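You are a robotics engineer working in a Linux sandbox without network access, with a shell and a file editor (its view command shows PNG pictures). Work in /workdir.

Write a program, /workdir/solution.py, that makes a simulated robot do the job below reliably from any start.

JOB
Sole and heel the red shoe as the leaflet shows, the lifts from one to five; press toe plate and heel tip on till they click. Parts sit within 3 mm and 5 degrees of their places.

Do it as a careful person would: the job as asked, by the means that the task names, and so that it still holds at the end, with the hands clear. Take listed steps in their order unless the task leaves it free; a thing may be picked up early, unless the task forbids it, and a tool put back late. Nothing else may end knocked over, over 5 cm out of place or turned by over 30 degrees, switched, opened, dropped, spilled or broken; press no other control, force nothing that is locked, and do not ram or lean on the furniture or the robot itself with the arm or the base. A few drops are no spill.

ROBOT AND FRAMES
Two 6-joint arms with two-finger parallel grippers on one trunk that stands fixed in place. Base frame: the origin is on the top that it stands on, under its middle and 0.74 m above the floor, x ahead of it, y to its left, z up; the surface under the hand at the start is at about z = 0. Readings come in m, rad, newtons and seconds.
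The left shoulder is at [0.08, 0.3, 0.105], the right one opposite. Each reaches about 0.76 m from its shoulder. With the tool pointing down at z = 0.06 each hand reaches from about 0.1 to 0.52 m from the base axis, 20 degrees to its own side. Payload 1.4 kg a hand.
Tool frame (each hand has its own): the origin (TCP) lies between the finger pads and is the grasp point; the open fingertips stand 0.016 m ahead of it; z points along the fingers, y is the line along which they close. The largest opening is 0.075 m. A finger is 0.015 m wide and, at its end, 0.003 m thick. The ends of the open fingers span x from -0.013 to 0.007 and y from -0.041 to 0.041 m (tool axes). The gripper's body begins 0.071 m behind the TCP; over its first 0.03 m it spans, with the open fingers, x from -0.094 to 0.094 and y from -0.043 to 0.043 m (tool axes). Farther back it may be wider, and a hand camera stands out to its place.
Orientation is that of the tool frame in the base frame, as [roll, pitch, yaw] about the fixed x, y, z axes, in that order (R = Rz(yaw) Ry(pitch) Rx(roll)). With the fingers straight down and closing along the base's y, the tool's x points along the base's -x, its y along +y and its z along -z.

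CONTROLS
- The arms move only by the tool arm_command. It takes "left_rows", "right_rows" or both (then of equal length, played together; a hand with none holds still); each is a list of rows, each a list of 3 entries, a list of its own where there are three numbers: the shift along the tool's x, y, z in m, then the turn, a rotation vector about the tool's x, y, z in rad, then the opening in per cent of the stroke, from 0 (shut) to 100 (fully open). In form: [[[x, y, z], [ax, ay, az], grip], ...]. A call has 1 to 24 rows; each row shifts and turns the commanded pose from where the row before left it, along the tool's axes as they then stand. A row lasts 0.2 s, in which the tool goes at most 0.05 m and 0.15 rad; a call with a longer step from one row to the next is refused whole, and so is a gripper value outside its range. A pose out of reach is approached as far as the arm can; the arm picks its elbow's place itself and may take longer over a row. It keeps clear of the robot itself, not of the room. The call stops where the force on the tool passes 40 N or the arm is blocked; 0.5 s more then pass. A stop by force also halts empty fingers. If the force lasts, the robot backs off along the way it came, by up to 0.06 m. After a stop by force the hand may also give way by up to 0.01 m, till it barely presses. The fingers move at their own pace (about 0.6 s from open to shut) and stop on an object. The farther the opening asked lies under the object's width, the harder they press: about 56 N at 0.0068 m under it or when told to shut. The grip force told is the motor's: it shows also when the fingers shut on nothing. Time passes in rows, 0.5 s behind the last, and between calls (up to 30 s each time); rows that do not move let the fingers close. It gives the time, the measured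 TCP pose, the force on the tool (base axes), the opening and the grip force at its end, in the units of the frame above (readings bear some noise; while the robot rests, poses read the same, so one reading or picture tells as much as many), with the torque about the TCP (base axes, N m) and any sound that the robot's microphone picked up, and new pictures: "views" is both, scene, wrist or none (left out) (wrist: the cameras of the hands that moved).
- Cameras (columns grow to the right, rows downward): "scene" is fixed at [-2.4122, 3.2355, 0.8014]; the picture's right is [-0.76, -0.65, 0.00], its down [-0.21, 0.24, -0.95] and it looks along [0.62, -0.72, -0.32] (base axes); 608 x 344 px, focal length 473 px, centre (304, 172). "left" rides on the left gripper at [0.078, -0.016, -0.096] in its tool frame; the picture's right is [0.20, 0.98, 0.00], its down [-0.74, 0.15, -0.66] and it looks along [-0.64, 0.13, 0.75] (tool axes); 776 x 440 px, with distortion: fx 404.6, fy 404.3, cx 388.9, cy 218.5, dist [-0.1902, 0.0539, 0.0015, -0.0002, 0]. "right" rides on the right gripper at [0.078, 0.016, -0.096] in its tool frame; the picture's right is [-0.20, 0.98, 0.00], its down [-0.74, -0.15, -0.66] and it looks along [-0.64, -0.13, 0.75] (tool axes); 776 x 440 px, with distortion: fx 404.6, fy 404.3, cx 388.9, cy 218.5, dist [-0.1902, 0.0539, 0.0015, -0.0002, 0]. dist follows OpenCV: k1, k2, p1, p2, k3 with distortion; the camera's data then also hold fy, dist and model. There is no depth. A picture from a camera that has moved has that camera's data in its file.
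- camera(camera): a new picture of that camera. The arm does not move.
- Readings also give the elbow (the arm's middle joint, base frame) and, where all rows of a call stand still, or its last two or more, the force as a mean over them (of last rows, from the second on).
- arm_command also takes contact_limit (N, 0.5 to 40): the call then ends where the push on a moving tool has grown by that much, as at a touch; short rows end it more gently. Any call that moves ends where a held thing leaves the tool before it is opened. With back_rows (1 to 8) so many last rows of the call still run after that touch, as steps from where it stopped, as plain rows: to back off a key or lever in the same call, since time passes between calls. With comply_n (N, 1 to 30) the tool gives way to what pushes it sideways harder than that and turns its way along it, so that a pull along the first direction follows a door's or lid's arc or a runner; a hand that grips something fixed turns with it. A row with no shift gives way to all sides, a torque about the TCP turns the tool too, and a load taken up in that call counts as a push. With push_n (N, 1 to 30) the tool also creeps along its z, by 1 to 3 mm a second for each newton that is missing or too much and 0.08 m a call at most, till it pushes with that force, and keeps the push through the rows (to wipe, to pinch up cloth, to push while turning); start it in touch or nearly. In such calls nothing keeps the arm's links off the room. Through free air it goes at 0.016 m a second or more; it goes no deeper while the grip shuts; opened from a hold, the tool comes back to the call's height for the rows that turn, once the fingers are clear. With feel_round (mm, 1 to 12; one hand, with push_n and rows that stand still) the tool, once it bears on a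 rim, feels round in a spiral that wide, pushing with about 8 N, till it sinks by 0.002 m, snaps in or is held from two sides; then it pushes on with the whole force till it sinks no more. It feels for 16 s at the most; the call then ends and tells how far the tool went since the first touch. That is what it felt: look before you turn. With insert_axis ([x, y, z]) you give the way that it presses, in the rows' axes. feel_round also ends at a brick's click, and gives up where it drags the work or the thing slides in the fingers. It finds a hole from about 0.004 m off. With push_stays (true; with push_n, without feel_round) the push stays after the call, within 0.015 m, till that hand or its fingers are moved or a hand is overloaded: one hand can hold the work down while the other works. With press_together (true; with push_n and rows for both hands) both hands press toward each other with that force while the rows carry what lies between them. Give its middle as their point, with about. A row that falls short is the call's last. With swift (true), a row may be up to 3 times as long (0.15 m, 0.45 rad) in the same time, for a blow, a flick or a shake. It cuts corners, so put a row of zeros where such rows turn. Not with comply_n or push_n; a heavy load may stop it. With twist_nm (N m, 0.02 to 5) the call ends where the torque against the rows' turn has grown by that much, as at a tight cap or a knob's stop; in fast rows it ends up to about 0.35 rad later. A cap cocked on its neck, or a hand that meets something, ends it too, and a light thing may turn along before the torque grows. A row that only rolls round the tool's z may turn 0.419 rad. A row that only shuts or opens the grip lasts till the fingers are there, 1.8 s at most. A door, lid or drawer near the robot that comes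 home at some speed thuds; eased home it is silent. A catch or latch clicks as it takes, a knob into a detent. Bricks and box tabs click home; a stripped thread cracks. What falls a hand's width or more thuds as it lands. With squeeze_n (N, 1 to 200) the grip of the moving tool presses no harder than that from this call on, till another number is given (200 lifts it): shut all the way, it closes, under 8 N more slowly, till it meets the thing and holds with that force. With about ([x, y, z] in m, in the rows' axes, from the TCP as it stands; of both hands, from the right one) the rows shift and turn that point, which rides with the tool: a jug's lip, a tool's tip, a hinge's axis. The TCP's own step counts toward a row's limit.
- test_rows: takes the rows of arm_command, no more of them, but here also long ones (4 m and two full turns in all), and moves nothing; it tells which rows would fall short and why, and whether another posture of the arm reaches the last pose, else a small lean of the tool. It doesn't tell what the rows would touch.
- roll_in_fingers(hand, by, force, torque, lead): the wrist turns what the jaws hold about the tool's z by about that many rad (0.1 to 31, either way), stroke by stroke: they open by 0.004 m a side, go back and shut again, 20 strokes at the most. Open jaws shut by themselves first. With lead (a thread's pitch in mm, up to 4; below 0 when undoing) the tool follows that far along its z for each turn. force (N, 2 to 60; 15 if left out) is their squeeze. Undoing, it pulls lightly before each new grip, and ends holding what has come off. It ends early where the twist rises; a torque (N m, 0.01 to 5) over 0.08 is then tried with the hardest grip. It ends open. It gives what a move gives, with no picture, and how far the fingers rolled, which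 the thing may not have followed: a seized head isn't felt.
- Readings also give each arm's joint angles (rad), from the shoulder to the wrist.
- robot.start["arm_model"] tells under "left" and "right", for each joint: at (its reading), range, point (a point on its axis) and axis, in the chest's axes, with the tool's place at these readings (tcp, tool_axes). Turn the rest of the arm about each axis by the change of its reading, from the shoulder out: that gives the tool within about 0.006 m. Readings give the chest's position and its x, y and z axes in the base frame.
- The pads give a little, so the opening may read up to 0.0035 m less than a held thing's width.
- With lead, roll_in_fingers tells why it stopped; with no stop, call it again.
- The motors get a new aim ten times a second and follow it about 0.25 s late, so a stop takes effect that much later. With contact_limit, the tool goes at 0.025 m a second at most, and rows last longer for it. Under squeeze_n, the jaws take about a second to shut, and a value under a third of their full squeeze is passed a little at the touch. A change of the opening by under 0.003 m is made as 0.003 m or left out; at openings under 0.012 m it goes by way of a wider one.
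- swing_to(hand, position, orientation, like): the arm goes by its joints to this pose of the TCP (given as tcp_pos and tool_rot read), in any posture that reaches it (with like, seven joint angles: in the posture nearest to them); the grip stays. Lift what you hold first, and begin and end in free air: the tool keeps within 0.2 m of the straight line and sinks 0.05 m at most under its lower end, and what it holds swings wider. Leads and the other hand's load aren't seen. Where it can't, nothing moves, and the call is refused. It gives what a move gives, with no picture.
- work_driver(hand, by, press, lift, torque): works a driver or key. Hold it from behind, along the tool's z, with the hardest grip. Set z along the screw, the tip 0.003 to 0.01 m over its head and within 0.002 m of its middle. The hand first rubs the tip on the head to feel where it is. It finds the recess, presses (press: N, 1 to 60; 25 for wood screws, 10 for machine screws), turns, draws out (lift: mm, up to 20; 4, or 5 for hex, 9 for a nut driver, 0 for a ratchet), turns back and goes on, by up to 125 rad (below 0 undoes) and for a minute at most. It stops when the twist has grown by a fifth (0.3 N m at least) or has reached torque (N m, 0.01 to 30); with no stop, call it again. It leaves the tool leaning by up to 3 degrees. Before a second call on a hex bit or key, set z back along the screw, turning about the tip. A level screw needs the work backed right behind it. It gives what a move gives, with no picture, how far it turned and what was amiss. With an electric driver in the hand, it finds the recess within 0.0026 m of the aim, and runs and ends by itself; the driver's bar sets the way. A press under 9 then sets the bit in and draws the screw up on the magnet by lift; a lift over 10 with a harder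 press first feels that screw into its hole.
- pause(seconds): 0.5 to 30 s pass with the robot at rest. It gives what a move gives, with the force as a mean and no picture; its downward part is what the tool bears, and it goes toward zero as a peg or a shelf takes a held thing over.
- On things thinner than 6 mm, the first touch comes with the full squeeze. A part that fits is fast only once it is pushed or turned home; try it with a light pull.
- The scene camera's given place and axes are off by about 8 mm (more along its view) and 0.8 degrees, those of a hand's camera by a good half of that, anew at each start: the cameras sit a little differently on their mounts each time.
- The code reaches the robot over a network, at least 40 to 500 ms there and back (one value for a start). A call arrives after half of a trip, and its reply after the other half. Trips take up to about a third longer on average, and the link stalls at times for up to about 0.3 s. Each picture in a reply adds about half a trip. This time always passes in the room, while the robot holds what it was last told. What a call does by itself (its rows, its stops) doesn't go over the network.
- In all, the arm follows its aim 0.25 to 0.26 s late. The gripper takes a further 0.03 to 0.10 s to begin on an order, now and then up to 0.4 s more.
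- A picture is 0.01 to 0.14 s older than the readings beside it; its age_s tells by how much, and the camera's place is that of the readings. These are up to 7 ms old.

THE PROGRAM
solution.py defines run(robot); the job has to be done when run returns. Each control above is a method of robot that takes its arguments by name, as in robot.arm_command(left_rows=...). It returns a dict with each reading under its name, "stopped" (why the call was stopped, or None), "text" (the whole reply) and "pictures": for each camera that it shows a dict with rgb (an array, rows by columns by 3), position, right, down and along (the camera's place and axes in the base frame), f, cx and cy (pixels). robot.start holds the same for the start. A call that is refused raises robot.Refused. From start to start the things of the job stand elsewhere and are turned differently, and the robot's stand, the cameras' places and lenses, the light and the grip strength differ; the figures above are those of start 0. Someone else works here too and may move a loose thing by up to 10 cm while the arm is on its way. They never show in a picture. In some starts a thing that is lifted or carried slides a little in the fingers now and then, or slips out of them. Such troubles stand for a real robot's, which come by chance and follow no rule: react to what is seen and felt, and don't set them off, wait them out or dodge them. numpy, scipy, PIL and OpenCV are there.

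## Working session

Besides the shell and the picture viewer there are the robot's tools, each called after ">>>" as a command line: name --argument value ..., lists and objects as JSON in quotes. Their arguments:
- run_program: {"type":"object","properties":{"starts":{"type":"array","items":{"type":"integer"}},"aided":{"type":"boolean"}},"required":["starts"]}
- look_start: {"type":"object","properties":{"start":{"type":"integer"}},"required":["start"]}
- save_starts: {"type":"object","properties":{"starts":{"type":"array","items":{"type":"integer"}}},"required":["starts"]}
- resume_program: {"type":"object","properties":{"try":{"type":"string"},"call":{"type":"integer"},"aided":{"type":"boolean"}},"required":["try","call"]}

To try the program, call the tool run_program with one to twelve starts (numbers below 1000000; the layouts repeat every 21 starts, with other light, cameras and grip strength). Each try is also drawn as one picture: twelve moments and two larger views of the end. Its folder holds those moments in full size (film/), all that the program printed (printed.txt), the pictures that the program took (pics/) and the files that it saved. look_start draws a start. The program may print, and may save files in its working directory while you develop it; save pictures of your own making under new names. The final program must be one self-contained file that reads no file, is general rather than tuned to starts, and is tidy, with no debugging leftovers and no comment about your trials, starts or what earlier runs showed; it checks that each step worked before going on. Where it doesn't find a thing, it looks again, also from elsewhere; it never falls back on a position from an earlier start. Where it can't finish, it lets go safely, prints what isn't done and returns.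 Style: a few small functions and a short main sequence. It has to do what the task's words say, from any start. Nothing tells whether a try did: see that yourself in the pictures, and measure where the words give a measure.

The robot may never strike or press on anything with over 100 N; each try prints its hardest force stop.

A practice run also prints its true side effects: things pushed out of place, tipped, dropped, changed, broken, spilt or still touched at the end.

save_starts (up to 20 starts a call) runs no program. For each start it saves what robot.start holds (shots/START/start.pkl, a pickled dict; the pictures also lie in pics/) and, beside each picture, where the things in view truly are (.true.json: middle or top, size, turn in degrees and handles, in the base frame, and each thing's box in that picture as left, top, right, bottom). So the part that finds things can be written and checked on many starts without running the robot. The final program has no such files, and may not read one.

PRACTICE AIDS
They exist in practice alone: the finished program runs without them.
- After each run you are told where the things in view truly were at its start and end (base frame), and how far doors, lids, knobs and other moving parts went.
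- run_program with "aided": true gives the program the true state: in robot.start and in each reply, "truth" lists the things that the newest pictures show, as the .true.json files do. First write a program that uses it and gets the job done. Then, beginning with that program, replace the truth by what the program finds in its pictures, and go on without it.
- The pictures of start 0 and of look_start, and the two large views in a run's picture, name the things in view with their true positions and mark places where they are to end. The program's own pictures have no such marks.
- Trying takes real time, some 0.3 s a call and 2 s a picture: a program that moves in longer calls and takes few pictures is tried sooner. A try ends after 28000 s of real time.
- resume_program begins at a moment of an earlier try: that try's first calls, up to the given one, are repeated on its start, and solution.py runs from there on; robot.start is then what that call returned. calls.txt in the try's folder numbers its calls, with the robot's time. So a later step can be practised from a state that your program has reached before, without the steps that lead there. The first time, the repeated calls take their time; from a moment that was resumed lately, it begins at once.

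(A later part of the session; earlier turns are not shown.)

```bash
cd /workdir && cat src/c_vision.py
```

```text
# ---------------------------------------------------------------- pictures

FOCAL, CENTRE, CANVAS = 404.6, np.array([480., 270.]), (960, 540)
LENS = np.array([[FOCAL, 0, CENTRE[0]], [0, FOCAL, CENTRE[1]], [0, 0, 1]])
LOOSE = spread(3, 3)
Fit = namedtuple("Fit", "pose support share info weakest", defaults=[0.])


def project(points):
    return FOCAL * points[..., :2] / np.maximum(points[..., 2:], 0.02) + CENTRE


def rates(T, points, normals):
    """By how many pixels the edge points of a shape at T move along their normals, for each small motion of it."""
    X = apply(T, points)
    pull = FOCAL / X[:, 2:] * np.c_[normals, -(normals * X[:, :2]).sum(1) / X[:, 2]] @ T[:3, :3]
    return np.c_[pull, np.cross(points, pull)]


def facing(T):
    """How squarely the top of a thing at T faces the camera, from -1 to 1."""
    return -unit(T[:3, 3]) @ T[:3, 2]


def pixels(image, uv):
    u, v = np.moveaxis(np.rint(uv).clip(0, np.array(CANVAS) - 1).astype(int), -1, 0)
    return image[v, u]


def suits(part, rgb):
    """How well colours suit a part, from 0 to 1."""
    red, green, blue = np.moveaxis(np.log(rgb + 10), -1, 0)
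    slack = (0.12, 0.2, 0.4) + 0.25 * np.r_[np.abs(part.colour[:2]) + part.black, 0]
    return 1 / (1 + norm((np.stack([red - green, blue - green, green], -1) - part.colour) / slack, axis=-1) ** 4 / 60)


def meet(eye, uv, height):
    """Where the rays of a camera through these pixels meet a level plane."""
    rays = np.c_[(uv - CENTRE) / FOCAL, np.ones(len(uv))] @ eye[:3, :3].T
    return eye[:3, 3] + rays * (height - eye[2, 3]) / np.minimum(rays[:, 2:], -0.01)


def distinct(moves, scores, apart, count):
    """The best moves, no two of them near each other."""
    moves, best = moves[np.argsort(-scores)[:20000]], []
    while len(moves) and len(best) < count:
        best.append(moves[0])
        moves = moves[(np.abs(moves - moves[0]) > apart).any(1)]
    return np.array(best)


def hidden(points, eye, planes, margin):
    """Which points the eye cannot see for a convex solid, given by its planes."""
    out = points @ planes[:, :3].T + planes[:, 3] - margin
    rate = (eye - points) @ planes[:, :3].T
    t = -out / np.where(np.abs(rate) < 1e-9, 1e-9, rate)
    enter = np.where(rate <= -1e-9, t, 0).max(1).clip(0)
    return enter < np.where(rate > -1e-9, t, 1).min(1).clip(None, 1)


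class View:
    """An undistorted hand camera picture with its colour gradients. Poses are in the camera's frame."""

    def __init__(self, picture):
        lens = np.array([[picture["f"], 0, picture["cx"]], [0, picture["fy"], picture["cy"]], [0, 0, 1]])
        maps = cv2.initUndistortRectifyMap(lens, np.array(picture["dist"], float), None, LENS, CANVAS, cv2.CV_32FC1)
        raw = picture["rgb"].astype(np.float32)
        self.rgb = cv2.remap(raw, *maps, cv2.INTER_CUBIC, borderMode=cv2.BORDER_REPLICATE).clip(0, 255)
        covered = cv2.remap(np.ones(raw.shape[:2], np.uint8), *maps, cv2.INTER_NEAREST)
        self.inside = cv2.erode(covered, np.ones((9, 9))) > 0
        smooth, light = cv2.GaussianBlur(self.rgb, (0, 0), 0.7), 32 * (cv2.GaussianBlur(self.rgb, (0, 0), 8) + 30)
        self.gx, self.gy = cv2.Scharr(smooth, -1, 1, 0) / light, cv2.Scharr(smooth, -1, 0, 1) / light
        self.blockers, self.maps = [], {}

    def unblocked(self, X, blockers):
        """Which points lie in the picture with nothing in front of them."""
        seen = pixels(self.inside, project(X)) & (X[:, 2] > 0.03)
        for shape, T in [*self.blockers, *blockers]:
            back = inv(T)
            for _, planes, _ in shape.solids:
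                seen[seen] = ~hidden(apply(back, X[seen]), back[:3, 3], planes, 0.7 * MM)
        return seen

    def edges(self, shape, T, blockers=()):
        """The shape's edge points in sight, and the normals of the edges in the picture."""
        eye = inv(T)[:3, 3]
        sight = unit(eye - shape.points)
        points = shape.points + shape.radii[:, None] * unit(np.cross(shape.tangents, sight))
        X = apply(T, points)
        seen = self.unblocked(X, blockers) & ((shape.walls * sight).sum(1) >= shape.slants)
        for owner, planes, _ in shape.solids:
            k = seen & (shape.owners != owner)
            seen[k] = ~hidden(points[k], eye, planes, 0.2 * MM)
        along = project(X + 1e-4 * shape.tangents @ T[:3, :3].T) - project(X)
        return points[seen], unit(along[seen] @ [[0, 1], [-1, 0]])

    def profile(self, uv, normals, reach):
        """At half-pixel steps along each normal: the strength of the nearest edge, its offset and its firmness."""
        steps = np.arange(-reach - 0.5, reach + 0.6, 0.5)
        grid = (uv[:, None] + steps[:, None] * normals[:, None]).astype(np.float32)
        gx, gy = (cv2.remap(g, grid, None, cv2.INTER_CUBIC) for g in (self.gx, self.gy))
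        nx, ny = normals.T[:, :, None, None]
        power = norm(gx * nx + gy * ny, axis=2)
        firm = (power - norm(gy * nx - gx * ny, axis=2)).clip(0)[:, 1:-1]
        a, b, c = power[:, :-2], power[:, 1:-1], power[:, 2:]
        peak = (b >= a) & (b > c) & (b > 0.3 * cv2.dilate(power, np.ones((1, 11)))[:, 1:-1])
        offsets = steps[1:-1] + (0.25 * (a - c) / np.minimum(a - 2 * b + c, -1e-9)).clip(-0.5, 0.5)
        return b, offsets, peak * firm ** 2 / (firm ** 2 + 0.03 ** 2)

    def measure(self, uv, normals, reach):
        """Offset and firmness of the best edge along each normal, nearer ones being preferred."""
        power, offsets, firm = self.profile(uv, normals, reach + 0.5)
        best = np.arange(len(uv)), (firm * power ** 0.3 * np.exp(-(offsets / reach) ** 2)).argmax(1)
        return offsets[best], firm[best]

    def refine(self, shape, T, sigma, blockers=(), prior=None, reaches=(2, 2)):
        """Pull the pose T onto the picture's edges, held softly to the prior pose."""
        prior, hold = T if prior is None else prior, np.diag(1 / sigma ** 2)
        for reach in reaches:
            points, normals = self.edges(shape, T, blockers)
            if len(points) < 15:
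                return Fit(T, 0., 0, np.zeros((6, 6)))
            uv = project(apply(T, points))
            offsets, firm = self.measure(uv, normals, reach)
            target = (uv * normals).sum(1) + offsets
            for _ in range(3):
                miss, J = target - (project(apply(T, points)) * normals).sum(1), rates(T, points, normals)
                weight = 0.5 * firm / (1 + (miss / (0.3 * reach)) ** 2)
                info = J.T * weight @ J
                T = T @ exp(np.linalg.solve(info + hold, J.T @ (weight * miss) - hold @ log(inv(prior) @ T)))
        support = firm * np.exp(-(miss / 1.2) ** 2)
        flat = np.linalg.qr(J[:, [0, 1, 5]])[0]
        weakest = np.linalg.eigvalsh(flat.T * support @ flat)[0]
        return Fit(T, support.mean(), len(points) / min((shape.slants <= 0).sum(), 500), info, weakest)

    def lock(self, shape, T, doubt, blockers=()):
        """The likeliest pose of a shape that is expected at T with the covariance doubt."""
        rng, root = np.random.default_rng(0), np.linalg.cholesky(doubt)
        points, normals = self.edges(shape, T, blockers)
        if len(points) < 15:
            return T
        points, normals = points[::len(points) // 300 + 1], normals[::len(points) // 300 + 1]
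        J = (rates(T, points, normals) @ root).astype(np.float32)
        off = norm(J, axis=1).mean()
        if off > 7:
            return self.search(shape, T, rng.normal(size=(min(int(4 * off ** 2.5), 20000), 6)) @ root.T, blockers)[0].pose
        firm, moves = self.profile(project(apply(T, points)), normals, 25)[2], np.zeros((1, 6))
        for scatter, count in (1.3, 2500), (0.5, 30), (0.3, 30), (0.2, 30), (0.1, 30):
            moves = np.r_[moves, (moves[:, None] + scatter * rng.normal(size=(len(moves), count, 6))).reshape(-1, 6)]
            near = np.exp(-(np.subtract.outer(*[np.arange(101) / 2] * 2) / max(1.2, 0.3 * scatter * off)) ** 2)
            at = (2 * moves.astype(np.float32) @ J.T + 50.5).clip(0, 100).astype(np.int32)
            score = 60 * (firm @ near).clip(0, 1)[np.arange(len(J)), at].mean(1) - (moves ** 2).sum(1) / 2
            moves = moves[np.argsort(-score)[:30]]
        return T @ exp(root @ moves[0])

    def track(self, shape, T, doubt, blockers=()):
        """The fit, by this picture alone, of a shape that is expected at T with the covariance doubt."""
        return self.refine(shape, self.lock(shape, T, doubt, blockers), LOOSE, blockers)

    def check(self, shape, T, tight, wide, lead=0.08):
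        """The fit of a shape that ought to be at T, and whether it plainly is elsewhere."""
        near, far = (self.refine(shape, self.lock(shape, T, np.diag(sigma ** 2)), sigma, prior=T) for sigma in (tight, wide))
        points, normals = self.edges(shape, far.pose)
        apart = ((project(apply(far.pose, points)) - project(apply(near.pose, points))) * normals).sum(1)
        return (far, True) if far.support > near.support + lead and np.mean(apart ** 2) > 1 else (near, False)

    def response(self, blur):
        """For eight directions, how near each pixel is to an edge across that direction."""
        if not self.maps:
            self.maps[0] = []
            xx, xy, yy = ((a * b) @ np.ones(3, np.float32) for a, b in
                          [(self.gx, self.gx), (self.gx, self.gy), (self.gy, self.gy)])
            for angle in np.arange(8) * np.pi / 8:
                c, s = float(np.cos(angle)), float(np.sin(angle))
                across = (c * c * xx + 2 * c * s * xy + s * s * yy).clip(0)
                firm = (np.sqrt(across) - 1.5 * np.sqrt((xx + yy - across).clip(0))).clip(0)
                self.maps[0].append(cv2.blur(firm ** 2 / (firm ** 2 + 0.03 ** 2), (3, 3)) * self.inside)
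        if blur not in self.maps:
            near = [cv2.GaussianBlur(cv2.dilate(firm, np.ones((blur, blur))), (0, 0), blur / 2) for firm in self.maps[0]]
            clutter = cv2.blur(sum(near) / 8, (21, 21))
            self.maps[blur] = np.stack([firm - clutter for firm in near], -1)
        return self.maps[blur]

    def free(self, blockers):
        """Mask of the picture outside the blockers."""
        mask = self.inside.astype(np.uint8)
        for shape, T in [*self.blockers, *blockers]:
            for _, _, corners in shape.solids:
                outline = cv2.convexHull(project(apply(T, corners)).clip(-3000, 3000).astype(np.int32))
                cv2.fillConvexPoly(mask, outline, 0)
        return cv2.erode(mask, np.ones((7, 7))) > 0

    def scores(self, shape, T, moves, blur, free, plate, count=60):
        """How well the shape's outline lies on edges, for many moves away from the pose T. A plate must show its face."""
        if len(moves) > 4000:
            return np.concatenate([self.scores(shape, T, some, blur, free, plate, count) for some in np.array_split(moves, 4)])
        always = np.flatnonzero((shape.slants <= 0) & (shape.radii == 0))
        k = always[np.linspace(0, len(always) - 1, count).astype(int)]
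        R, places = (T[:3, :3] @ Rotation.from_rotvec(moves[:, 3:]).as_matrix()).astype(np.float32), apply(T, moves[:, :3])
        X, D = ((R.reshape(-1, 3) @ v[k].T.astype(np.float32)).reshape(-1, 3, count) for v in (shape.points, shape.tangents))
        X += places.astype(np.float32)[:, :, None]
        x, y = (X[:, i] / np.maximum(X[:, 2], 0.02) for i in (0, 1))
        way = np.rint(np.arctan2(D[:, 0] - x * D[:, 2], y * D[:, 2] - D[:, 1]) * (8 / np.pi)).astype(np.int32) & 7
        u, v = ((FOCAL * w + size / 2 + 0.5).clip(0, size - 1).astype(np.int32) for w, size in zip((x, y), CANVAS))
        at = v * CANVAS[0] + u
        seen = free.ravel()[at]
        score = (self.response(blur).ravel()[at * 8 + way] * seen).sum(1) / (0.6 * seen.sum(1) + 0.4 * count)
        return score * np.interp(-(unit(places) * R[:, :, 2]).sum(1), (0.25, 0.5, 1), (0, 0.8, 1)) if plate else score

    def search(self, shape, T, moves, blockers=(), sigma=LOOSE, keep=3, plate=False):
        """Fits of the shape, the best first, starting from many moves away from the pose T."""
        rng, free, scatter = np.random.default_rng(0), self.free(blockers), moves.std(0) + 1e-6
        centre, size = moves.mean(0), np.ptp(shape.points, axis=0).max()
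        pixel = np.median(norm(apply(T, moves[:, :3]), axis=1)) / FOCAL * np.r_[1, 1, 1, [2 / size] * 3]
        moves = distinct(moves, self.scores(shape, T, moves, 9, free, plate, 36), 14 * pixel, 20 * keep)
        for blur in (9, 5, 5, 3, 3):
            near = moves[:, None] + rng.normal(size=(len(moves), 30, 6)) * 0.6 * np.minimum(blur * pixel, scatter)
            near[:, 0] = moves
            score = self.scores(shape, T, near.reshape(-1, 6), blur, free, plate).reshape(len(moves), -1)
            moves, score = near[np.arange(len(moves)), score.argmax(1)], score.max(1)
        fits = [self.refine(shape, T @ exp(move), sigma, blockers, T @ exp(np.where(scatter > sigma, move, centre)),
                            (6, 4, 3, 2, 2))
                for move in distinct(moves, score, np.maximum(5 * pixel, scatter / 5), keep)]
        return sorted(fits, key=lambda fit: -fit.support * min(fit.share, 0.6))

    def patches(self, part, blockers):
        """Pixels all over the patches that have the part's colour."""
        small = cv2.resize(self.rgb, None, fx=1 / 3, fy=1 / 3, interpolation=cv2.INTER_AREA)
        likely = cv2.dilate(cv2.erode((suits(part, small) > 0.7).astype(np.uint8), np.ones((2, 2))), np.ones((5, 5)))
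        return 6 * np.argwhere(likely[::2, ::2] & self.free(blockers)[::6, ::6])[:, ::-1]

    def colour(self, part, T, blockers=()):
        """The colour of the part's face at T."""
        X = apply(T, np.r_[part.face, 0.9 * part.face + 0.1 * np.roll(part.face, len(part.face) // 2, 0)])
        X = X[self.unblocked(X, blockers)]
        return np.median(pixels(self.rgb, project(X)), axis=0) if len(X) > 3 else np.array([0., 255, 0])

    def markings(self, part, T):
        """How much the face at T speaks for this side of a heel part: the top has a figure or ribs between the holes."""
        if part.board is not HEEL_BOARD:
            return 0
        x, y = np.meshgrid(np.linspace(4.5, 19.5, 31), np.linspace(-7, 7, 29))
        X = apply(T, np.stack([x * MM - part.seat[0, 3], y * MM, np.full_like(x, part.thick)], -1))
        profile = np.log(cv2.remap(self.rgb, project(X).astype(np.float32), None, cv2.INTER_LINEAR).mean(2) + 5).mean(0)
        contrast = np.std(profile - np.polyval(np.polyfit(x[0], profile, 3), x[0]))
        return part.side * 0.2 * np.tanh(np.log(contrast / 0.06 + 1e-3))
```

```bash
cd /workdir && cat src/d_arm.py src/e_world.py
```

```text
# ---------------------------------------------------------------- arms

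def camera_pose(picture):
    axes = np.transpose([picture[key] for key in ("right", "down", "along")])
    return pose(picture["position"], Rotation.from_matrix(axes).as_rotvec())


class Arm:
    """One arm. Poses of its tool are true ones: the readings put right by the calibration."""

    MASSES = np.array([0, 0, 1.15, 0.73, 0.22, 0.4, 0.7])
    SOFTNESS = np.array([0, 0.04, 0.03, 0.7, 0.8, 0.29]) * DEG
    PLAY = np.array([0.08, 0.03, 0.01, 0.01, 0.045, 0.055]) * DEG

    def __init__(self, robot, hand):
        self.robot, self.hand, start = robot, hand, robot.start
        model = start["arm_model"][hand]
        self.moving = np.ptp(model["range"], axis=1) > 0.1
        self.at, self.limits, points, axes = (np.array(model[key])[self.moving] for key in ("at", "range", "point", "axis"))
        self.limits[0] = -1.45, 1.45
        self.points, self.axes = points + start["chest position"], unit(axes)
        turn = Rotation.from_matrix(np.transpose(model["tool_axes"])).as_rotvec()
        self.home = pose(np.add(model["tcp"], start["chest position"]), turn)
        self.base, self.offsets, self.flange, self.local = np.eye(4), np.zeros(6), np.eye(4), np.eye(4)
        self.q, self.slack, self.opening = None, np.zeros(6), 100
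        self.held, self.grasp, self.grasps, self.span = None, None, [], 0
        self.heard, self.bias = "", np.eye(4)
        self.read(start)
        self.aim = self.reading
        self.mount = self.told_mount = inv(self.reading) @ camera_pose(start["pictures"][hand])

    def chain(self, q):
        """The tool's pose, the joints' twists, the torques of the arm's weight and the joints' places."""
        T, axes, points = np.eye(4), [], []
        for axis, point, angle in zip(self.axes, self.points, q - self.at):
            axes.append(T[:3, :3] @ axis)
            points.append(apply(T, point))
            joint = pose(turn=axis * angle)
            joint[:3, 3] = point - joint[:3, :3] @ point
            T = T @ joint
        T, axes, points = T @ self.home, np.array(axes), np.array(points)
        levers = np.r_[points, [apply(T, np.array([0.01, 0, -0.1]))]] - points[:, None]
        moments = (np.triu(np.tile(self.MASSES, (6, 1)))[:, :, None] * levers).sum(1)
        torques = 9.81 * (axes[:, 1] * moments[:, 0] - axes[:, 0] * moments[:, 1])
        return T, np.c_[np.cross(points, axes), axes].T, torques, points

    def joints(self, T, q):
        """The joint angles near q that give a pose; None where there are none."""
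        for _ in range(22):
            now, twists, *_ = self.chain(q)
            miss = log(inv(now) @ T)
            if np.abs(miss).max() < 1e-5:
                return q
            J = adjoint(inv(now)) @ twists
            step = np.linalg.solve(J.T @ J + 1e-6 * np.eye(6), J.T @ miss)
            q = q + step * min(1, 0.4 / np.abs(step).max())
        return None

    def read(self, reply):
        told = {key[len(self.hand) + 1:]: value for key, value in reply.items() if key.startswith(self.hand)}
        self.force, self.width = np.array(told["ft_force"]), told["grip_width"]
        turn = Rotation.from_euler("xyz", told["tool_rot"]).as_rotvec()
        self.told = pose(told["tcp_pos"], turn)
        self.stand(self.told @ self.bias, np.array(told["joint angles"])[self.moving])

    def stand(self, reading, angles):
        """Take in a reading of the tool's pose, and reckon how the joints bend and where they stand in their play."""
        q = self.joints(reading, angles)
        q = angles if q is None else q
        self.slack = (self.slack - (q - (q if self.q is None else self.q))).clip(-self.PLAY, self.PLAY)
        self.reading, self.q, self.bent = reading, q, q + self.slack + self.SOFTNESS * self.chain(q)[2]

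    def tool(self, q=None):
        """The tool's true pose, now or at other joint readings."""
        bent = self.bent if q is None else q + self.SOFTNESS * self.chain(q)[2]
        return self.base @ self.chain(bent + self.offsets)[0] @ self.flange @ self.local

    def camera(self):
        return self.tool() @ self.mount

    def solve(self, T, q):
        """The joint readings at which the tool truly stands at T; None where there are none."""
        q = self.joints(inv(self.base) @ T @ inv(self.flange @ self.local), q)
        return None if q is None else q - self.offsets - self.SOFTNESS * self.chain(q - self.offsets)[2]

    def nearest(self, T, spare=0.015):
        """The joint readings for T, cut back to the joints' limits."""
        for seed in self.at, self.q:
            q = self.solve(T, seed)
            if q is not None:
                return q.clip(self.limits[:, 0] + spare, self.limits[:, 1] - spare)
        raise Missed(f"The {self.hand} hand cannot reach a place.")

    def margin(self, T):
        """How far the joints stay from their limits with the tool at T."""
        q = self.solve(T, self.at)
        return -1 if q is None else min((q - self.limits[:, 0]).min(), (self.limits[:, 1] - q).min())

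    def forearm(self, T):
        """Points along the forearm and the wrist with the tool at T."""
        q = self.solve(T, self.at)
        if q is None:
            return np.zeros((0, 3))
        reading, _, _, points = self.chain(q)
        return apply(T @ inv(reading), np.r_[np.linspace(points[2], points[3], 7), np.linspace(points[3], points[4], 3)])

    def reaches(self, *poses):
        """Whether the arm can go through these poses without meeting itself."""
        way = [self.aim] + [self.chain(self.nearest(T))[0] for T in poses]
        return "fall short" not in self.robot.test_rows(**{self.hand + "_rows": self.rows(way)})["text"]

    def rows(self, way):
        steps = [log(inv(a) @ b) for a, b in zip(way, way[1:])]
        return [[step[:3].tolist(), step[3:].tolist(), self.opening] for step in steps]

    def send(self, rows, **options):
        """Play the rows; tell whether they ran to their end."""
        for first in range(0, len(rows), 24):
            reply = self.robot.arm_command(**{self.hand + "_rows": rows[first:first + 24]}, views="none", **options)
            self.read(reply)
            self.heard += str(reply.get("heard", ""))
            stopped = reply["stopped"] or any("out of reach" in key for key in reply)
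            self.aim = self.reading if stopped else self.aim
            if self.held and self.width < self.span - 9 * MM:
                raise Missed(f"The {self.held.name} slipped from the fingers.")
            if stopped:
                return False
        return True

    def follow(self, way, **options):
        """Go along poses as they read."""
        self.aim = way[-1]
        return self.send(self.rows(way), **options)

    def swing(self, *stations, pace=0.03):
        """Go by the joints through the stations."""
        way = [self.chain(self.q)[0]]
        for a, b in zip((self.q, *stations), stations):
            fine = [self.chain(q)[0] for q in np.linspace(a, b, 9)]
            steps = np.array([log(inv(A) @ B) for A, B in zip(fine, fine[1:])])
            count = int(8 * max(norm(steps[:, :3], axis=1).max() / pace, norm(steps[:, 3:], axis=1).max() / 0.13)) + 1
            way += [self.chain(q)[0] for q in np.linspace(a, b, count + 1)[1:]]
        return self.follow(way)

    def line(self, start, end, pace, **options):
        step = log(inv(start) @ end)
        count = int(max(norm(step[:3]) / pace, norm(step[3:]) / 0.08)) + 1
        return self.follow([start @ exp(step * t) for t in np.linspace(0, 1, count + 1)], **options)

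    def go(self, T, gain=0.7, pace=0.01, **options):
        """Go straight to a pose, making up the given share of what the last move fell short by."""
        q = self.nearest(T)
        q = q - (self.slack + self.q - q).clip(-self.PLAY, self.PLAY)
        return self.line(self.aim @ exp(gain * log(inv(self.aim) @ self.reading)), self.chain(q)[0], pace, **options)

    def shift(self, by, pace=0.01, **options):
        """Shift the commanded pose, which may lie beyond a touch."""
        turn = self.aim[:3, :3] @ self.tool()[:3, :3].T
        return self.line(self.aim, pose(turn @ by) @ self.aim, pace, **options)

    def open(self, width, **options):
        """Set the opening of the fingers."""
        self.opening = float(np.clip(100 * width / 0.075, 0, 100))
        self.send([[[0, 0, 0], [0, 0, 0], self.opening]] * 2, **options)

    def press(self, force, along=(0, 0, 0)):
        """Push straight down with a force, standing still or going along a shift."""
        turn, count = self.tool()[:3, :3], 7 + int(norm(along) / 0.004)
        rows = [[(along @ turn / count).tolist(), [0, 0, 0], self.opening]] * count
        self.send(rows, push_n=force, insert_axis=(-turn[2]).tolist())
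        self.aim = self.reading

    def picture(self):
        picture = self.robot.camera(camera=self.hand)["pictures"][self.hand]
        self.stand(camera_pose(picture) @ inv(self.told_mount), self.q)
        self.bias = inv(self.told) @ self.reading
        return View(picture)
# ---------------------------------------------------------------- the world

class Mark:
    """A thing at rest, with what is known of its pose before any picture."""

    def __init__(self, shape, T, sigma):
        self.shape, self.pose, self.prior, self.sigma, self.columns = shape, T, T, sigma, None


class World:
    """Where the things lie and how the arms err, as all pictures so far are best explained."""

    ARM_SIGMA = np.r_[spread((15, 8, 8), 1), np.array([1, 1, 1, 4, 4, 4]) * DEG, spread(1, 0.25)]
    LOCAL_SIGMA, FIT_SIGMA = spread(0.3, 0.1), spread(0.15, 0.3)

    def __init__(self, robot):
        self.left, self.right = self.arms = Arm(robot, "left"), Arm(robot, "right")
        self.left.columns, self.right.columns = np.arange(36).reshape(2, 18)
        self.marks, self.shots, self.shoe, self.boards = [], [], None, {}
        self.loose, self.stock, self.places, self.last, self.blocked = list(PARTS), list(PARTS), {}, {}, []
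        self.covariance = np.diag(np.tile(self.ARM_SIGMA, 2) ** 2)

    def add(self, shape, T, sigma):
        mark = Mark(shape, T, sigma)
        mark.columns = len(self.covariance) + np.arange(6)
        self.marks.append(mark)
        self.covariance = block_diag(self.covariance, np.diag(sigma ** 2))
        return mark

    def effects(self, arm, bent):
        """The tool's pose at these joint angles, and how each error of the arm moves it."""
        chain, twists, *_ = arm.chain(bent + arm.offsets)
        back = adjoint(inv(chain @ arm.flange))
        return arm.base @ chain @ arm.flange, np.c_[back, back @ twists, np.eye(6)]

    def adjust(self):
        """One Gauss-Newton step on the arms' errors and the marks' poses. Each picture has a small error of its own."""
        hold = 1 / np.concatenate([self.ARM_SIGMA] * 2 + [mark.sigma for mark in self.marks]) ** 2
        state = np.concatenate([np.r_[log(arm.base), arm.offsets, log(arm.flange)] for arm in self.arms]
                               + [log(inv(mark.prior) @ mark.pose) for mark in self.marks])
        H, g, systems = np.diag(hold), -hold * state, []
        for shot in self.shots:
            tool, effects = self.effects(shot.arm, shot.bent)
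            columns = np.concatenate([shot.arm.columns] + [mark.columns for mark in shot.fits])
            misses = [log(inv(tool @ shot.arm.mount @ fit.pose) @ mark.pose) for mark, fit in shot.fits.items()]
            B = np.vstack([-adjoint(inv(mark.pose) @ tool) for mark in shot.fits])
            W, J = shot.info * shot.trust[:, None], np.c_[B @ effects, np.eye(len(B))]
            gain = np.linalg.solve(np.diag(shot.calm / self.LOCAL_SIGMA ** 2) + B.T @ W @ B, B.T @ W)
            pull = J.T @ (W - W @ B @ gain)
            H[np.ix_(columns, columns)] += pull @ J
            g[columns] -= pull @ np.concatenate(misses)
            systems.append((shot, columns, np.concatenate(misses), J, B, gain))
        self.covariance = inv(H)
        step = self.covariance @ g
        for arm in self.arms:
            base, offsets, flange = step[arm.columns].reshape(3, 6)
            arm.base, arm.offsets, arm.flange = arm.base @ exp(base), arm.offsets + offsets, arm.flange @ exp(flange)
        for mark in self.marks:
            mark.pose = mark.pose @ exp(step[mark.columns])
        for shot, columns, miss, J, B, gain in systems:
            miss = miss + J @ step[columns]
            local = -gain @ miss
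            miss = miss + B @ local
            shot.trust = np.repeat(1 / (1 + (miss * (shot.info @ miss)).reshape(-1, 6).sum(1) / 12), 6)
            shot.calm, shot.arm.local = min(1, 10 / (4 + norm(local / self.LOCAL_SIGMA) ** 2)), exp(local)
        return np.abs(step).max()

    def note(self, arm, fits):
        """Take in the fits of one picture."""
        floor = np.diag(self.FIT_SIGMA ** 2)
        info = block_diag(*[fit.info @ inv(np.eye(6) + floor @ fit.info) for fit in fits.values()])
        self.shots.append(SimpleNamespace(arm=arm, bent=arm.bent, fits=fits, info=info, trust=np.ones(len(info)), calm=1))
        for turn in range(8):
            if self.adjust() < 0.002 and turn:
                break

    def doubt(self, arm, mark):
        """The covariance of the mark's pose as the arm's camera will see it."""
        tool, effects = self.effects(arm, arm.bent)
        B, columns = -adjoint(inv(mark.pose) @ tool), np.r_[arm.columns, mark.columns]
        J = np.c_[B @ effects, np.eye(6)]
        return J @ self.covariance[np.ix_(columns, columns)] @ J.T + B * (2 * self.LOCAL_SIGMA) ** 2 @ B.T

    def sight(self, view, arm, mark):
        """The fit of a mark where it is expected; None where it does not show there."""
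        T = inv(arm.camera()) @ mark.pose
        blockers = [] if mark is self.shoe else [(self.shoe.shape, inv(arm.camera()) @ self.shoe.pose)]
        if norm(T[:3, 3]) > 0.45 or len(view.edges(mark.shape, T, blockers)[0]) < 25:
            return None
        fit = view.track(mark.shape, T, 2 * self.doubt(arm, mark), blockers)
        return fit if fit.support > 0.5 and fit.share > 0.2 and (mark is self.shoe or facing(fit.pose) > 0.25) else None

    def snap(self, arm):
        """A picture in which the fingers are known to hide things."""
        view = arm.picture()
        view.blockers = [(finger_shape(arm.width), inv(arm.mount))]
        return view

    def look(self, arm):
        """Take a picture and learn from all known things in it. Gives the view and their fits."""
        view = self.snap(arm)
        if arm.held and arm.grasps:
            self.fit_held(view, arm)
        fits = {mark: fit for mark in [self.shoe, *self.places.values()] if (fit := self.sight(view, arm, mark))}
        if fits:
            self.note(arm, fits)
        else:
            arm.local = np.eye(4)
        return view, fits

    def fit_held(self, view, arm):
        """Find how the held part sits in the fingers: in one of the ways that it has sat, unless it has plainly slid."""
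        shape, tight = arm.held.shape, spread(0.35, (0.4, 0.4, 1))
        T = max((inv(arm.mount) @ grasp for grasp in arm.grasps), key=lambda T: view.refine(shape, T, tight).support)
        for wide in spread(2, 4), spread(6, 12):
            fit, moved = view.check(shape, T, tight, wide, 0.14 if arm.held.black else 0.08)
            if fit.support > 0.6:
                break
        if fit.support < 0.4:
            raise Missed(f"The {arm.held.name} does not show in the fingers.")
        arm.grasp = arm.mount @ fit.pose
        arm.grasps += [arm.grasp] * moved
        view.blockers.append((shape, fit.pose))

    def fit_fingers(self, arm):
        """Find how the camera sits on the hand, from its open fingers; tell whether they showed well."""
        moves = np.random.default_rng(0).normal(size=(6000, 6)) * spread((6, 4, 6), 0)
        fit = arm.picture().search(finger_shape(arm.width), inv(arm.mount), moves, sigma=spread(6, 0.3))[0]
        if fit.support > 0.7:
            arm.mount = inv(fit.pose)
        return fit.support > 0.7

    def spot_shoe(self, arm):
        """Seek the shoe at the largest red patch in a picture; tell whether it is there."""
        view, eye = self.snap(arm), arm.camera()
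        red, green, blue = cv2.GaussianBlur(view.rgb, (0, 0), 2).transpose(2, 0, 1) + 10
        _, labels, sizes, _ = cv2.connectedComponentsWithStats(((red > 2.3 * np.maximum(green, blue))
                                                                & view.free(())).astype(np.uint8))
        if sizes[1:, 4].max(initial=0) < 2500:
            return False
        patch = meet(eye, np.argwhere(labels == 1 + sizes[1:, 4].argmax())[::10, ::-1], SHOE_HEIGHT - 0.005)
        middle, shape, fits = patch.mean(0), shoe_shape(), []
        way = np.linalg.svd(patch - middle, full_matrices=False)[2][0]
        moves = np.random.default_rng(0).normal(size=(30000, 6)) * spread((18, 18, 10), (3, 3, 7))
        moves = moves @ adjoint(pose((0.09, 0, 0.02))).T
        for yaw in np.arctan2(way[1], way[0]) + np.array([0, np.pi]):
            T = level((*middle[:2], SHOE_HEIGHT), yaw) @ pose((-0.08, 0, 0))
            fits += view.search(shape, inv(eye) @ T, moves)
        fit = max(fits, key=lambda fit: fit.support * min(fit.share, 0.6))
        if fit.support < 0.55 or fit.share < 0.5:
            return False
        T = eye @ fit.pose
        self.shoe = self.add(shape, level((*T[:2, 3], SHOE_HEIGHT), heading(T)), spread((50, 50, 2), (0.1, 0.1, 20)))
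        self.note(arm, {self.shoe: fit})
        return True

    def guesses(self, part, eye, uv):
        """Batches of poses for a part that shows at these pixels: lying, then tipped, on edge or on the shoe."""
        rng = np.random.default_rng(len(self.shots))
        yaws = np.arange(0, 2 * np.pi, max(5 * MM / part.radius, 3 * DEG))
        grid = len(uv) * len(yaws)
        kinds = [(up(part.foot), [0, BOARD_HEIGHT, BLOCK_HEIGHT, BLOCK_HEIGHT], 0, grid)]
        if part.name in self.last:
            kinds += [(part.lying, [0, 0, BOARD_HEIGHT], DEG, 2 * grid)] * bool(part.lying[0, 2])
            kinds += [(part.lying, 0.003 + np.linspace(0, 0.25) ** 2, 16 * DEG, 3 * grid),
                      (up(0), np.linspace(0.12, 0.18), 16 * DEG, 3 * grid)]
            kinds += [(T, [0, 0, BOARD_HEIGHT], 3 * DEG, grid) for T in part.standing]
        for rest, heights, sway, count in kinds * bool(grid):
            k = rng.permutation(count)[:200000]
            places = meet(eye, uv[k % len(uv)], rng.choice(heights, (len(k), 1)) + rest[2, 3] + part.thick) - (0, 0, part.thick)
            turns = Rotation.from_euler("xyz", np.c_[sway * rng.normal(size=(len(k), 2)), yaws[k // len(uv) % len(yaws)]])
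            turns, sight = turns * Rotation.from_matrix(rest[:3, :3]), eye[:3, 3] - places
            likely = (norm(sight, axis=1) < 0.4) & ((turns.apply([0, 0, 1]) * unit(sight)).sum(1) > 0.4)
            likely &= (places[:, 0] > 0.03) & (np.hypot(places[:, 0] - 0.06, np.abs(places[:, 1]) - 0.3) < 0.57)
            if heights[0] > 0.1:
                likely &= self.shoe.shape.distances(apply(inv(self.shoe.pose), places)) < 0.05
            if likely.sum() > 50:
                yield np.c_[places, turns.as_rotvec()][likely], bool(heights[0] > 0.1)

    def sightings(self, view, eye, sides, uv, others):
        """Fits of the sides of a part round these pixels that have its colour, each with a score and its side."""
        found = []
        for side in sides:
            for moves, on_shoe in self.guesses(side, eye, uv):
                for fit in view.search(side.shape, inv(eye), moves, others[on_shoe:], plate=True):
                    colour = view.colour(side, fit.pose, others[on_shoe:])
                    rivals = [suits(other, colour) for other in HEEL_PARTS if other.board is side.board]
                    if fit.share > 0.7 and facing(fit.pose) > 0.35 and suits(side, colour) >= max([0.6, *rivals]):
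                        doubtful = 0.05 * (tilt(eye @ fit.pose) > 5 * DEG) - view.markings(side, fit.pose)
                        found.append(((fit.support + fit.weakest) / 2 - doubtful, side, fit))
        return found

    def spot(self, arm, part, votes):
        """Seek a part anywhere in a new picture, either way up if it has been lost. Gives the side with the most votes."""
        (view, known), eye, lost = self.look(arm), arm.camera(), part.name in self.last
        others = [(self.shoe.shape, inv(eye) @ self.shoe.pose)]
        others += [(other.shape, known[mark].pose) for other, mark in self.places.items() if mark in known
                   and known[mark].support > 0.65 and other.name != part.name and other.board is part.board is HEEL_BOARD]
        sides = [part, part.other][:1 + lost]
        found = self.sightings(view, eye, sides, view.patches(part, others[1:]), others)
        if found and lost:
            places = np.array([fit.pose[:3, 3] for *_, fit in found])
            for place in distinct(places, np.array([fit.support + fit.weakest for *_, fit in found]), 0.025, 2):
                near = place + 0.2 * part.radius * np.random.default_rng(0).normal(size=(400, 3))
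                found += self.sightings(view, eye, sides, project(near), others)
        found.sort(key=lambda three: three[0])
        best = {side: (score, fit) for score, side, fit in found if fit.support > 0.62 and fit.weakest > 0.45}
        votes.update({side: score - 0.5 for side, (score, _) in best.items()})
        side = max(best, key=votes.get, default=None)
        if side:
            self.places.pop(side.other, None)
            self.place(side, eye @ best[side][1].pose)
            self.note(arm, {self.places[side]: best[side][1]})
        return side

    def place(self, part, T, shift=10, turn=5):
        """Expect a part at T. One that is low down and nearly level lies flat."""
        flat = tilt(T) < 5 * DEG and T[2, 3] < 0.05
        T = level(T[:3, 3], heading(T)) if flat else T
        self.places[part] = self.add(part.shape, T, spread(shift, (0.4, 0.4, turn) if flat else turn))

    def lay_out(self, part):
        """A part found on its block tells where its board and the other parts on that are."""
        mark = self.places[part]
        if part in self.stock and abs(mark.pose[2, 3] - part.home[2, 3]) < 5 * MM:
            self.boards[part.board] = Shape().add(part.board, inv(part.home)), mark
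            for other in self.stock:
                if other.board is part.board and other is not part:
                    self.place(other, mark.pose @ inv(part.home) @ other.home, 3, 2)

    def forget(self, part):
        self.last[part.name] = self.places.pop(part).pose[:3, 3]

    def obstacles(self, spare=None):
        """The shapes and poses of all known things but the spared part."""
        things = [(self.shoe.shape, self.shoe), (PINS, self.shoe), *self.boards.values()] if self.shoe else []
        things += [(part.shape, mark) for part, mark in self.places.items() if part is not spare]
        return [(TRUNK, np.eye(4))] + [(shape, mark.pose) for shape, mark in things]

    def distances(self, points, spare=None):
        """About how far each of the points is from the things on the table."""
        return np.min([shape.distances(apply(inv(T), points)) for shape, T in self.obstacles(spare)], axis=0)

    def other(self, arm):
        return self.arms[arm is self.left]

    def nearer(self, point):
        """The arms, first the one on whose side a point lies."""
        return self.arms if point[1] > 0.06 else self.arms[::-1]

    def seat(self, part):
        return self.shoe.pose @ part.seat

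    def join(self, part):
        """From now on the part belongs to the shoe."""
        self.shoe.shape.add(part.shape, part.seat)
        self.loose.remove(part)
        self.places.pop(part, None)
```

```bash
cd /workdir && cat src/f_route.py
```

```text
# ---------------------------------------------------------------- ways through free air

def clearance(world, arm, T, width=None, spare=None):
    """About how much more room than they need the arm at T and what it holds have, leaving out the spared part."""
    points, need = hand_points(round(arm.width if width is None else width, 3))
    if arm.held and arm.held is not spare:
        load = apply(arm.grasp, arm.held.shape.points[::3])
        points, need = np.r_[points, load], np.r_[need, [1.5 * MM] * len(load)]
    forearm = arm.forearm(T)
    points, need = np.r_[apply(T, points), forearm], np.r_[need, np.linspace(0.04, 0.058, len(forearm))]
    return (np.minimum(points[:, 2], world.distances(points, spare)) - need).min()


def tucked(q):
    """The posture drawn in and raised, in which the arm swings over everything."""
    return np.r_[np.clip(q[0], -1, 1), -0.32, 1.714, 1.429, np.pi / 2, q[5]]


def resting(arm):
    """The posture in which an arm waits; the left one turns aside, as the right one comes far over."""
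    return tucked(arm.at) - (0.5 * (arm.hand == "left"), 0, 0, 0, 0, 0)


def room(world, arm, stations):
    """The least clearance on the way through the stations."""
    return min(clearance(world, arm, arm.tool(a + t ** 1.5 * (b - a)))
               for a, b in zip(stations, stations[1:]) for t in np.linspace(0, 1, 13)[1:])


def way_out(world, arm, q):
    """Stations from q to the tucked posture that keep clear of things."""
    T, ways = arm.tool(q), [[q, tucked(q)]]
    wanted = min(0.015, clearance(world, arm, T))
    for shift in [(0, 0, 0.03), (-0.04, 0, 0.02), (0, 0.04, 0.03), (0, 0.07, 0.06), (-0.07, 0, 0.02), (0, -0.05, 0.04)]:
        if room(world, arm, ways[-1]) >= wanted:
            return ways[-1]
        if arm.margin(pose(shift) @ T) > -0.3:
            aside = arm.nearest(pose(shift) @ T, 0.04)
            ways.append([q, aside, tucked(aside)])
    return max(ways, key=lambda way: room(world, arm, way))


def route(world, arm, q, least):
    """Stations to q. The arm draws in by the least share or more, till it crosses high enough and clear of things."""
    if not least and norm(log(inv(arm.tool()) @ arm.tool(q)) / spread(120, 50)) < 1 and room(world, arm, [arm.q, q]) > 0.012:
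        return [q]
    out, back = way_out(world, arm, arm.q), way_out(world, arm, q)
    for share in np.linspace(least, 1, 6):
        ends = [way[-2] + share * (way[-1] - way[-2]) for way in (out, back)]
        x, _, z = np.transpose([arm.tool(between)[:3, 3] for between in np.linspace(*ends, 7)])
        if x.max() < 0.38 and z.min() > 0.075 and room(world, arm, [ends[0], np.mean(ends, 0), ends[1]]) > 0.02:
            break
    return out[1:-1] + ends + back[-2::-1]


def travel(world, arm, T=None):
    """Go to a pose through free air, or with none to the resting posture."""
    q = resting(arm) if T is None else arm.nearest(T, 0.04)
    if not any(arm.swing(*route(world, arm, q, least)) for least in (0, 1)):
        raise Missed(f"The {arm.hand} arm did not get through.")


def gaze(world, arm, target, yaw, distance):
    """Bring a place into the camera's view, clear of the fingers; tell whether that can be done."""
    for farther, lean in product((0, 0.03, 0.06), np.arange(0, 36, 4) * DEG):
        sight = apply(arm.mount, (distance + farther) * unit(np.array([0, -0.17, 1])))
        T = pose(target) @ pointing(yaw, lean) @ pose(-sight)
        if arm.margin(T) > 0.08 and T[2, 3] > 0.075 and clearance(world, arm, T) > 0.012:
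            try:
                travel(world, arm, T)
            except Missed:
                return False
            return True
    return False
```

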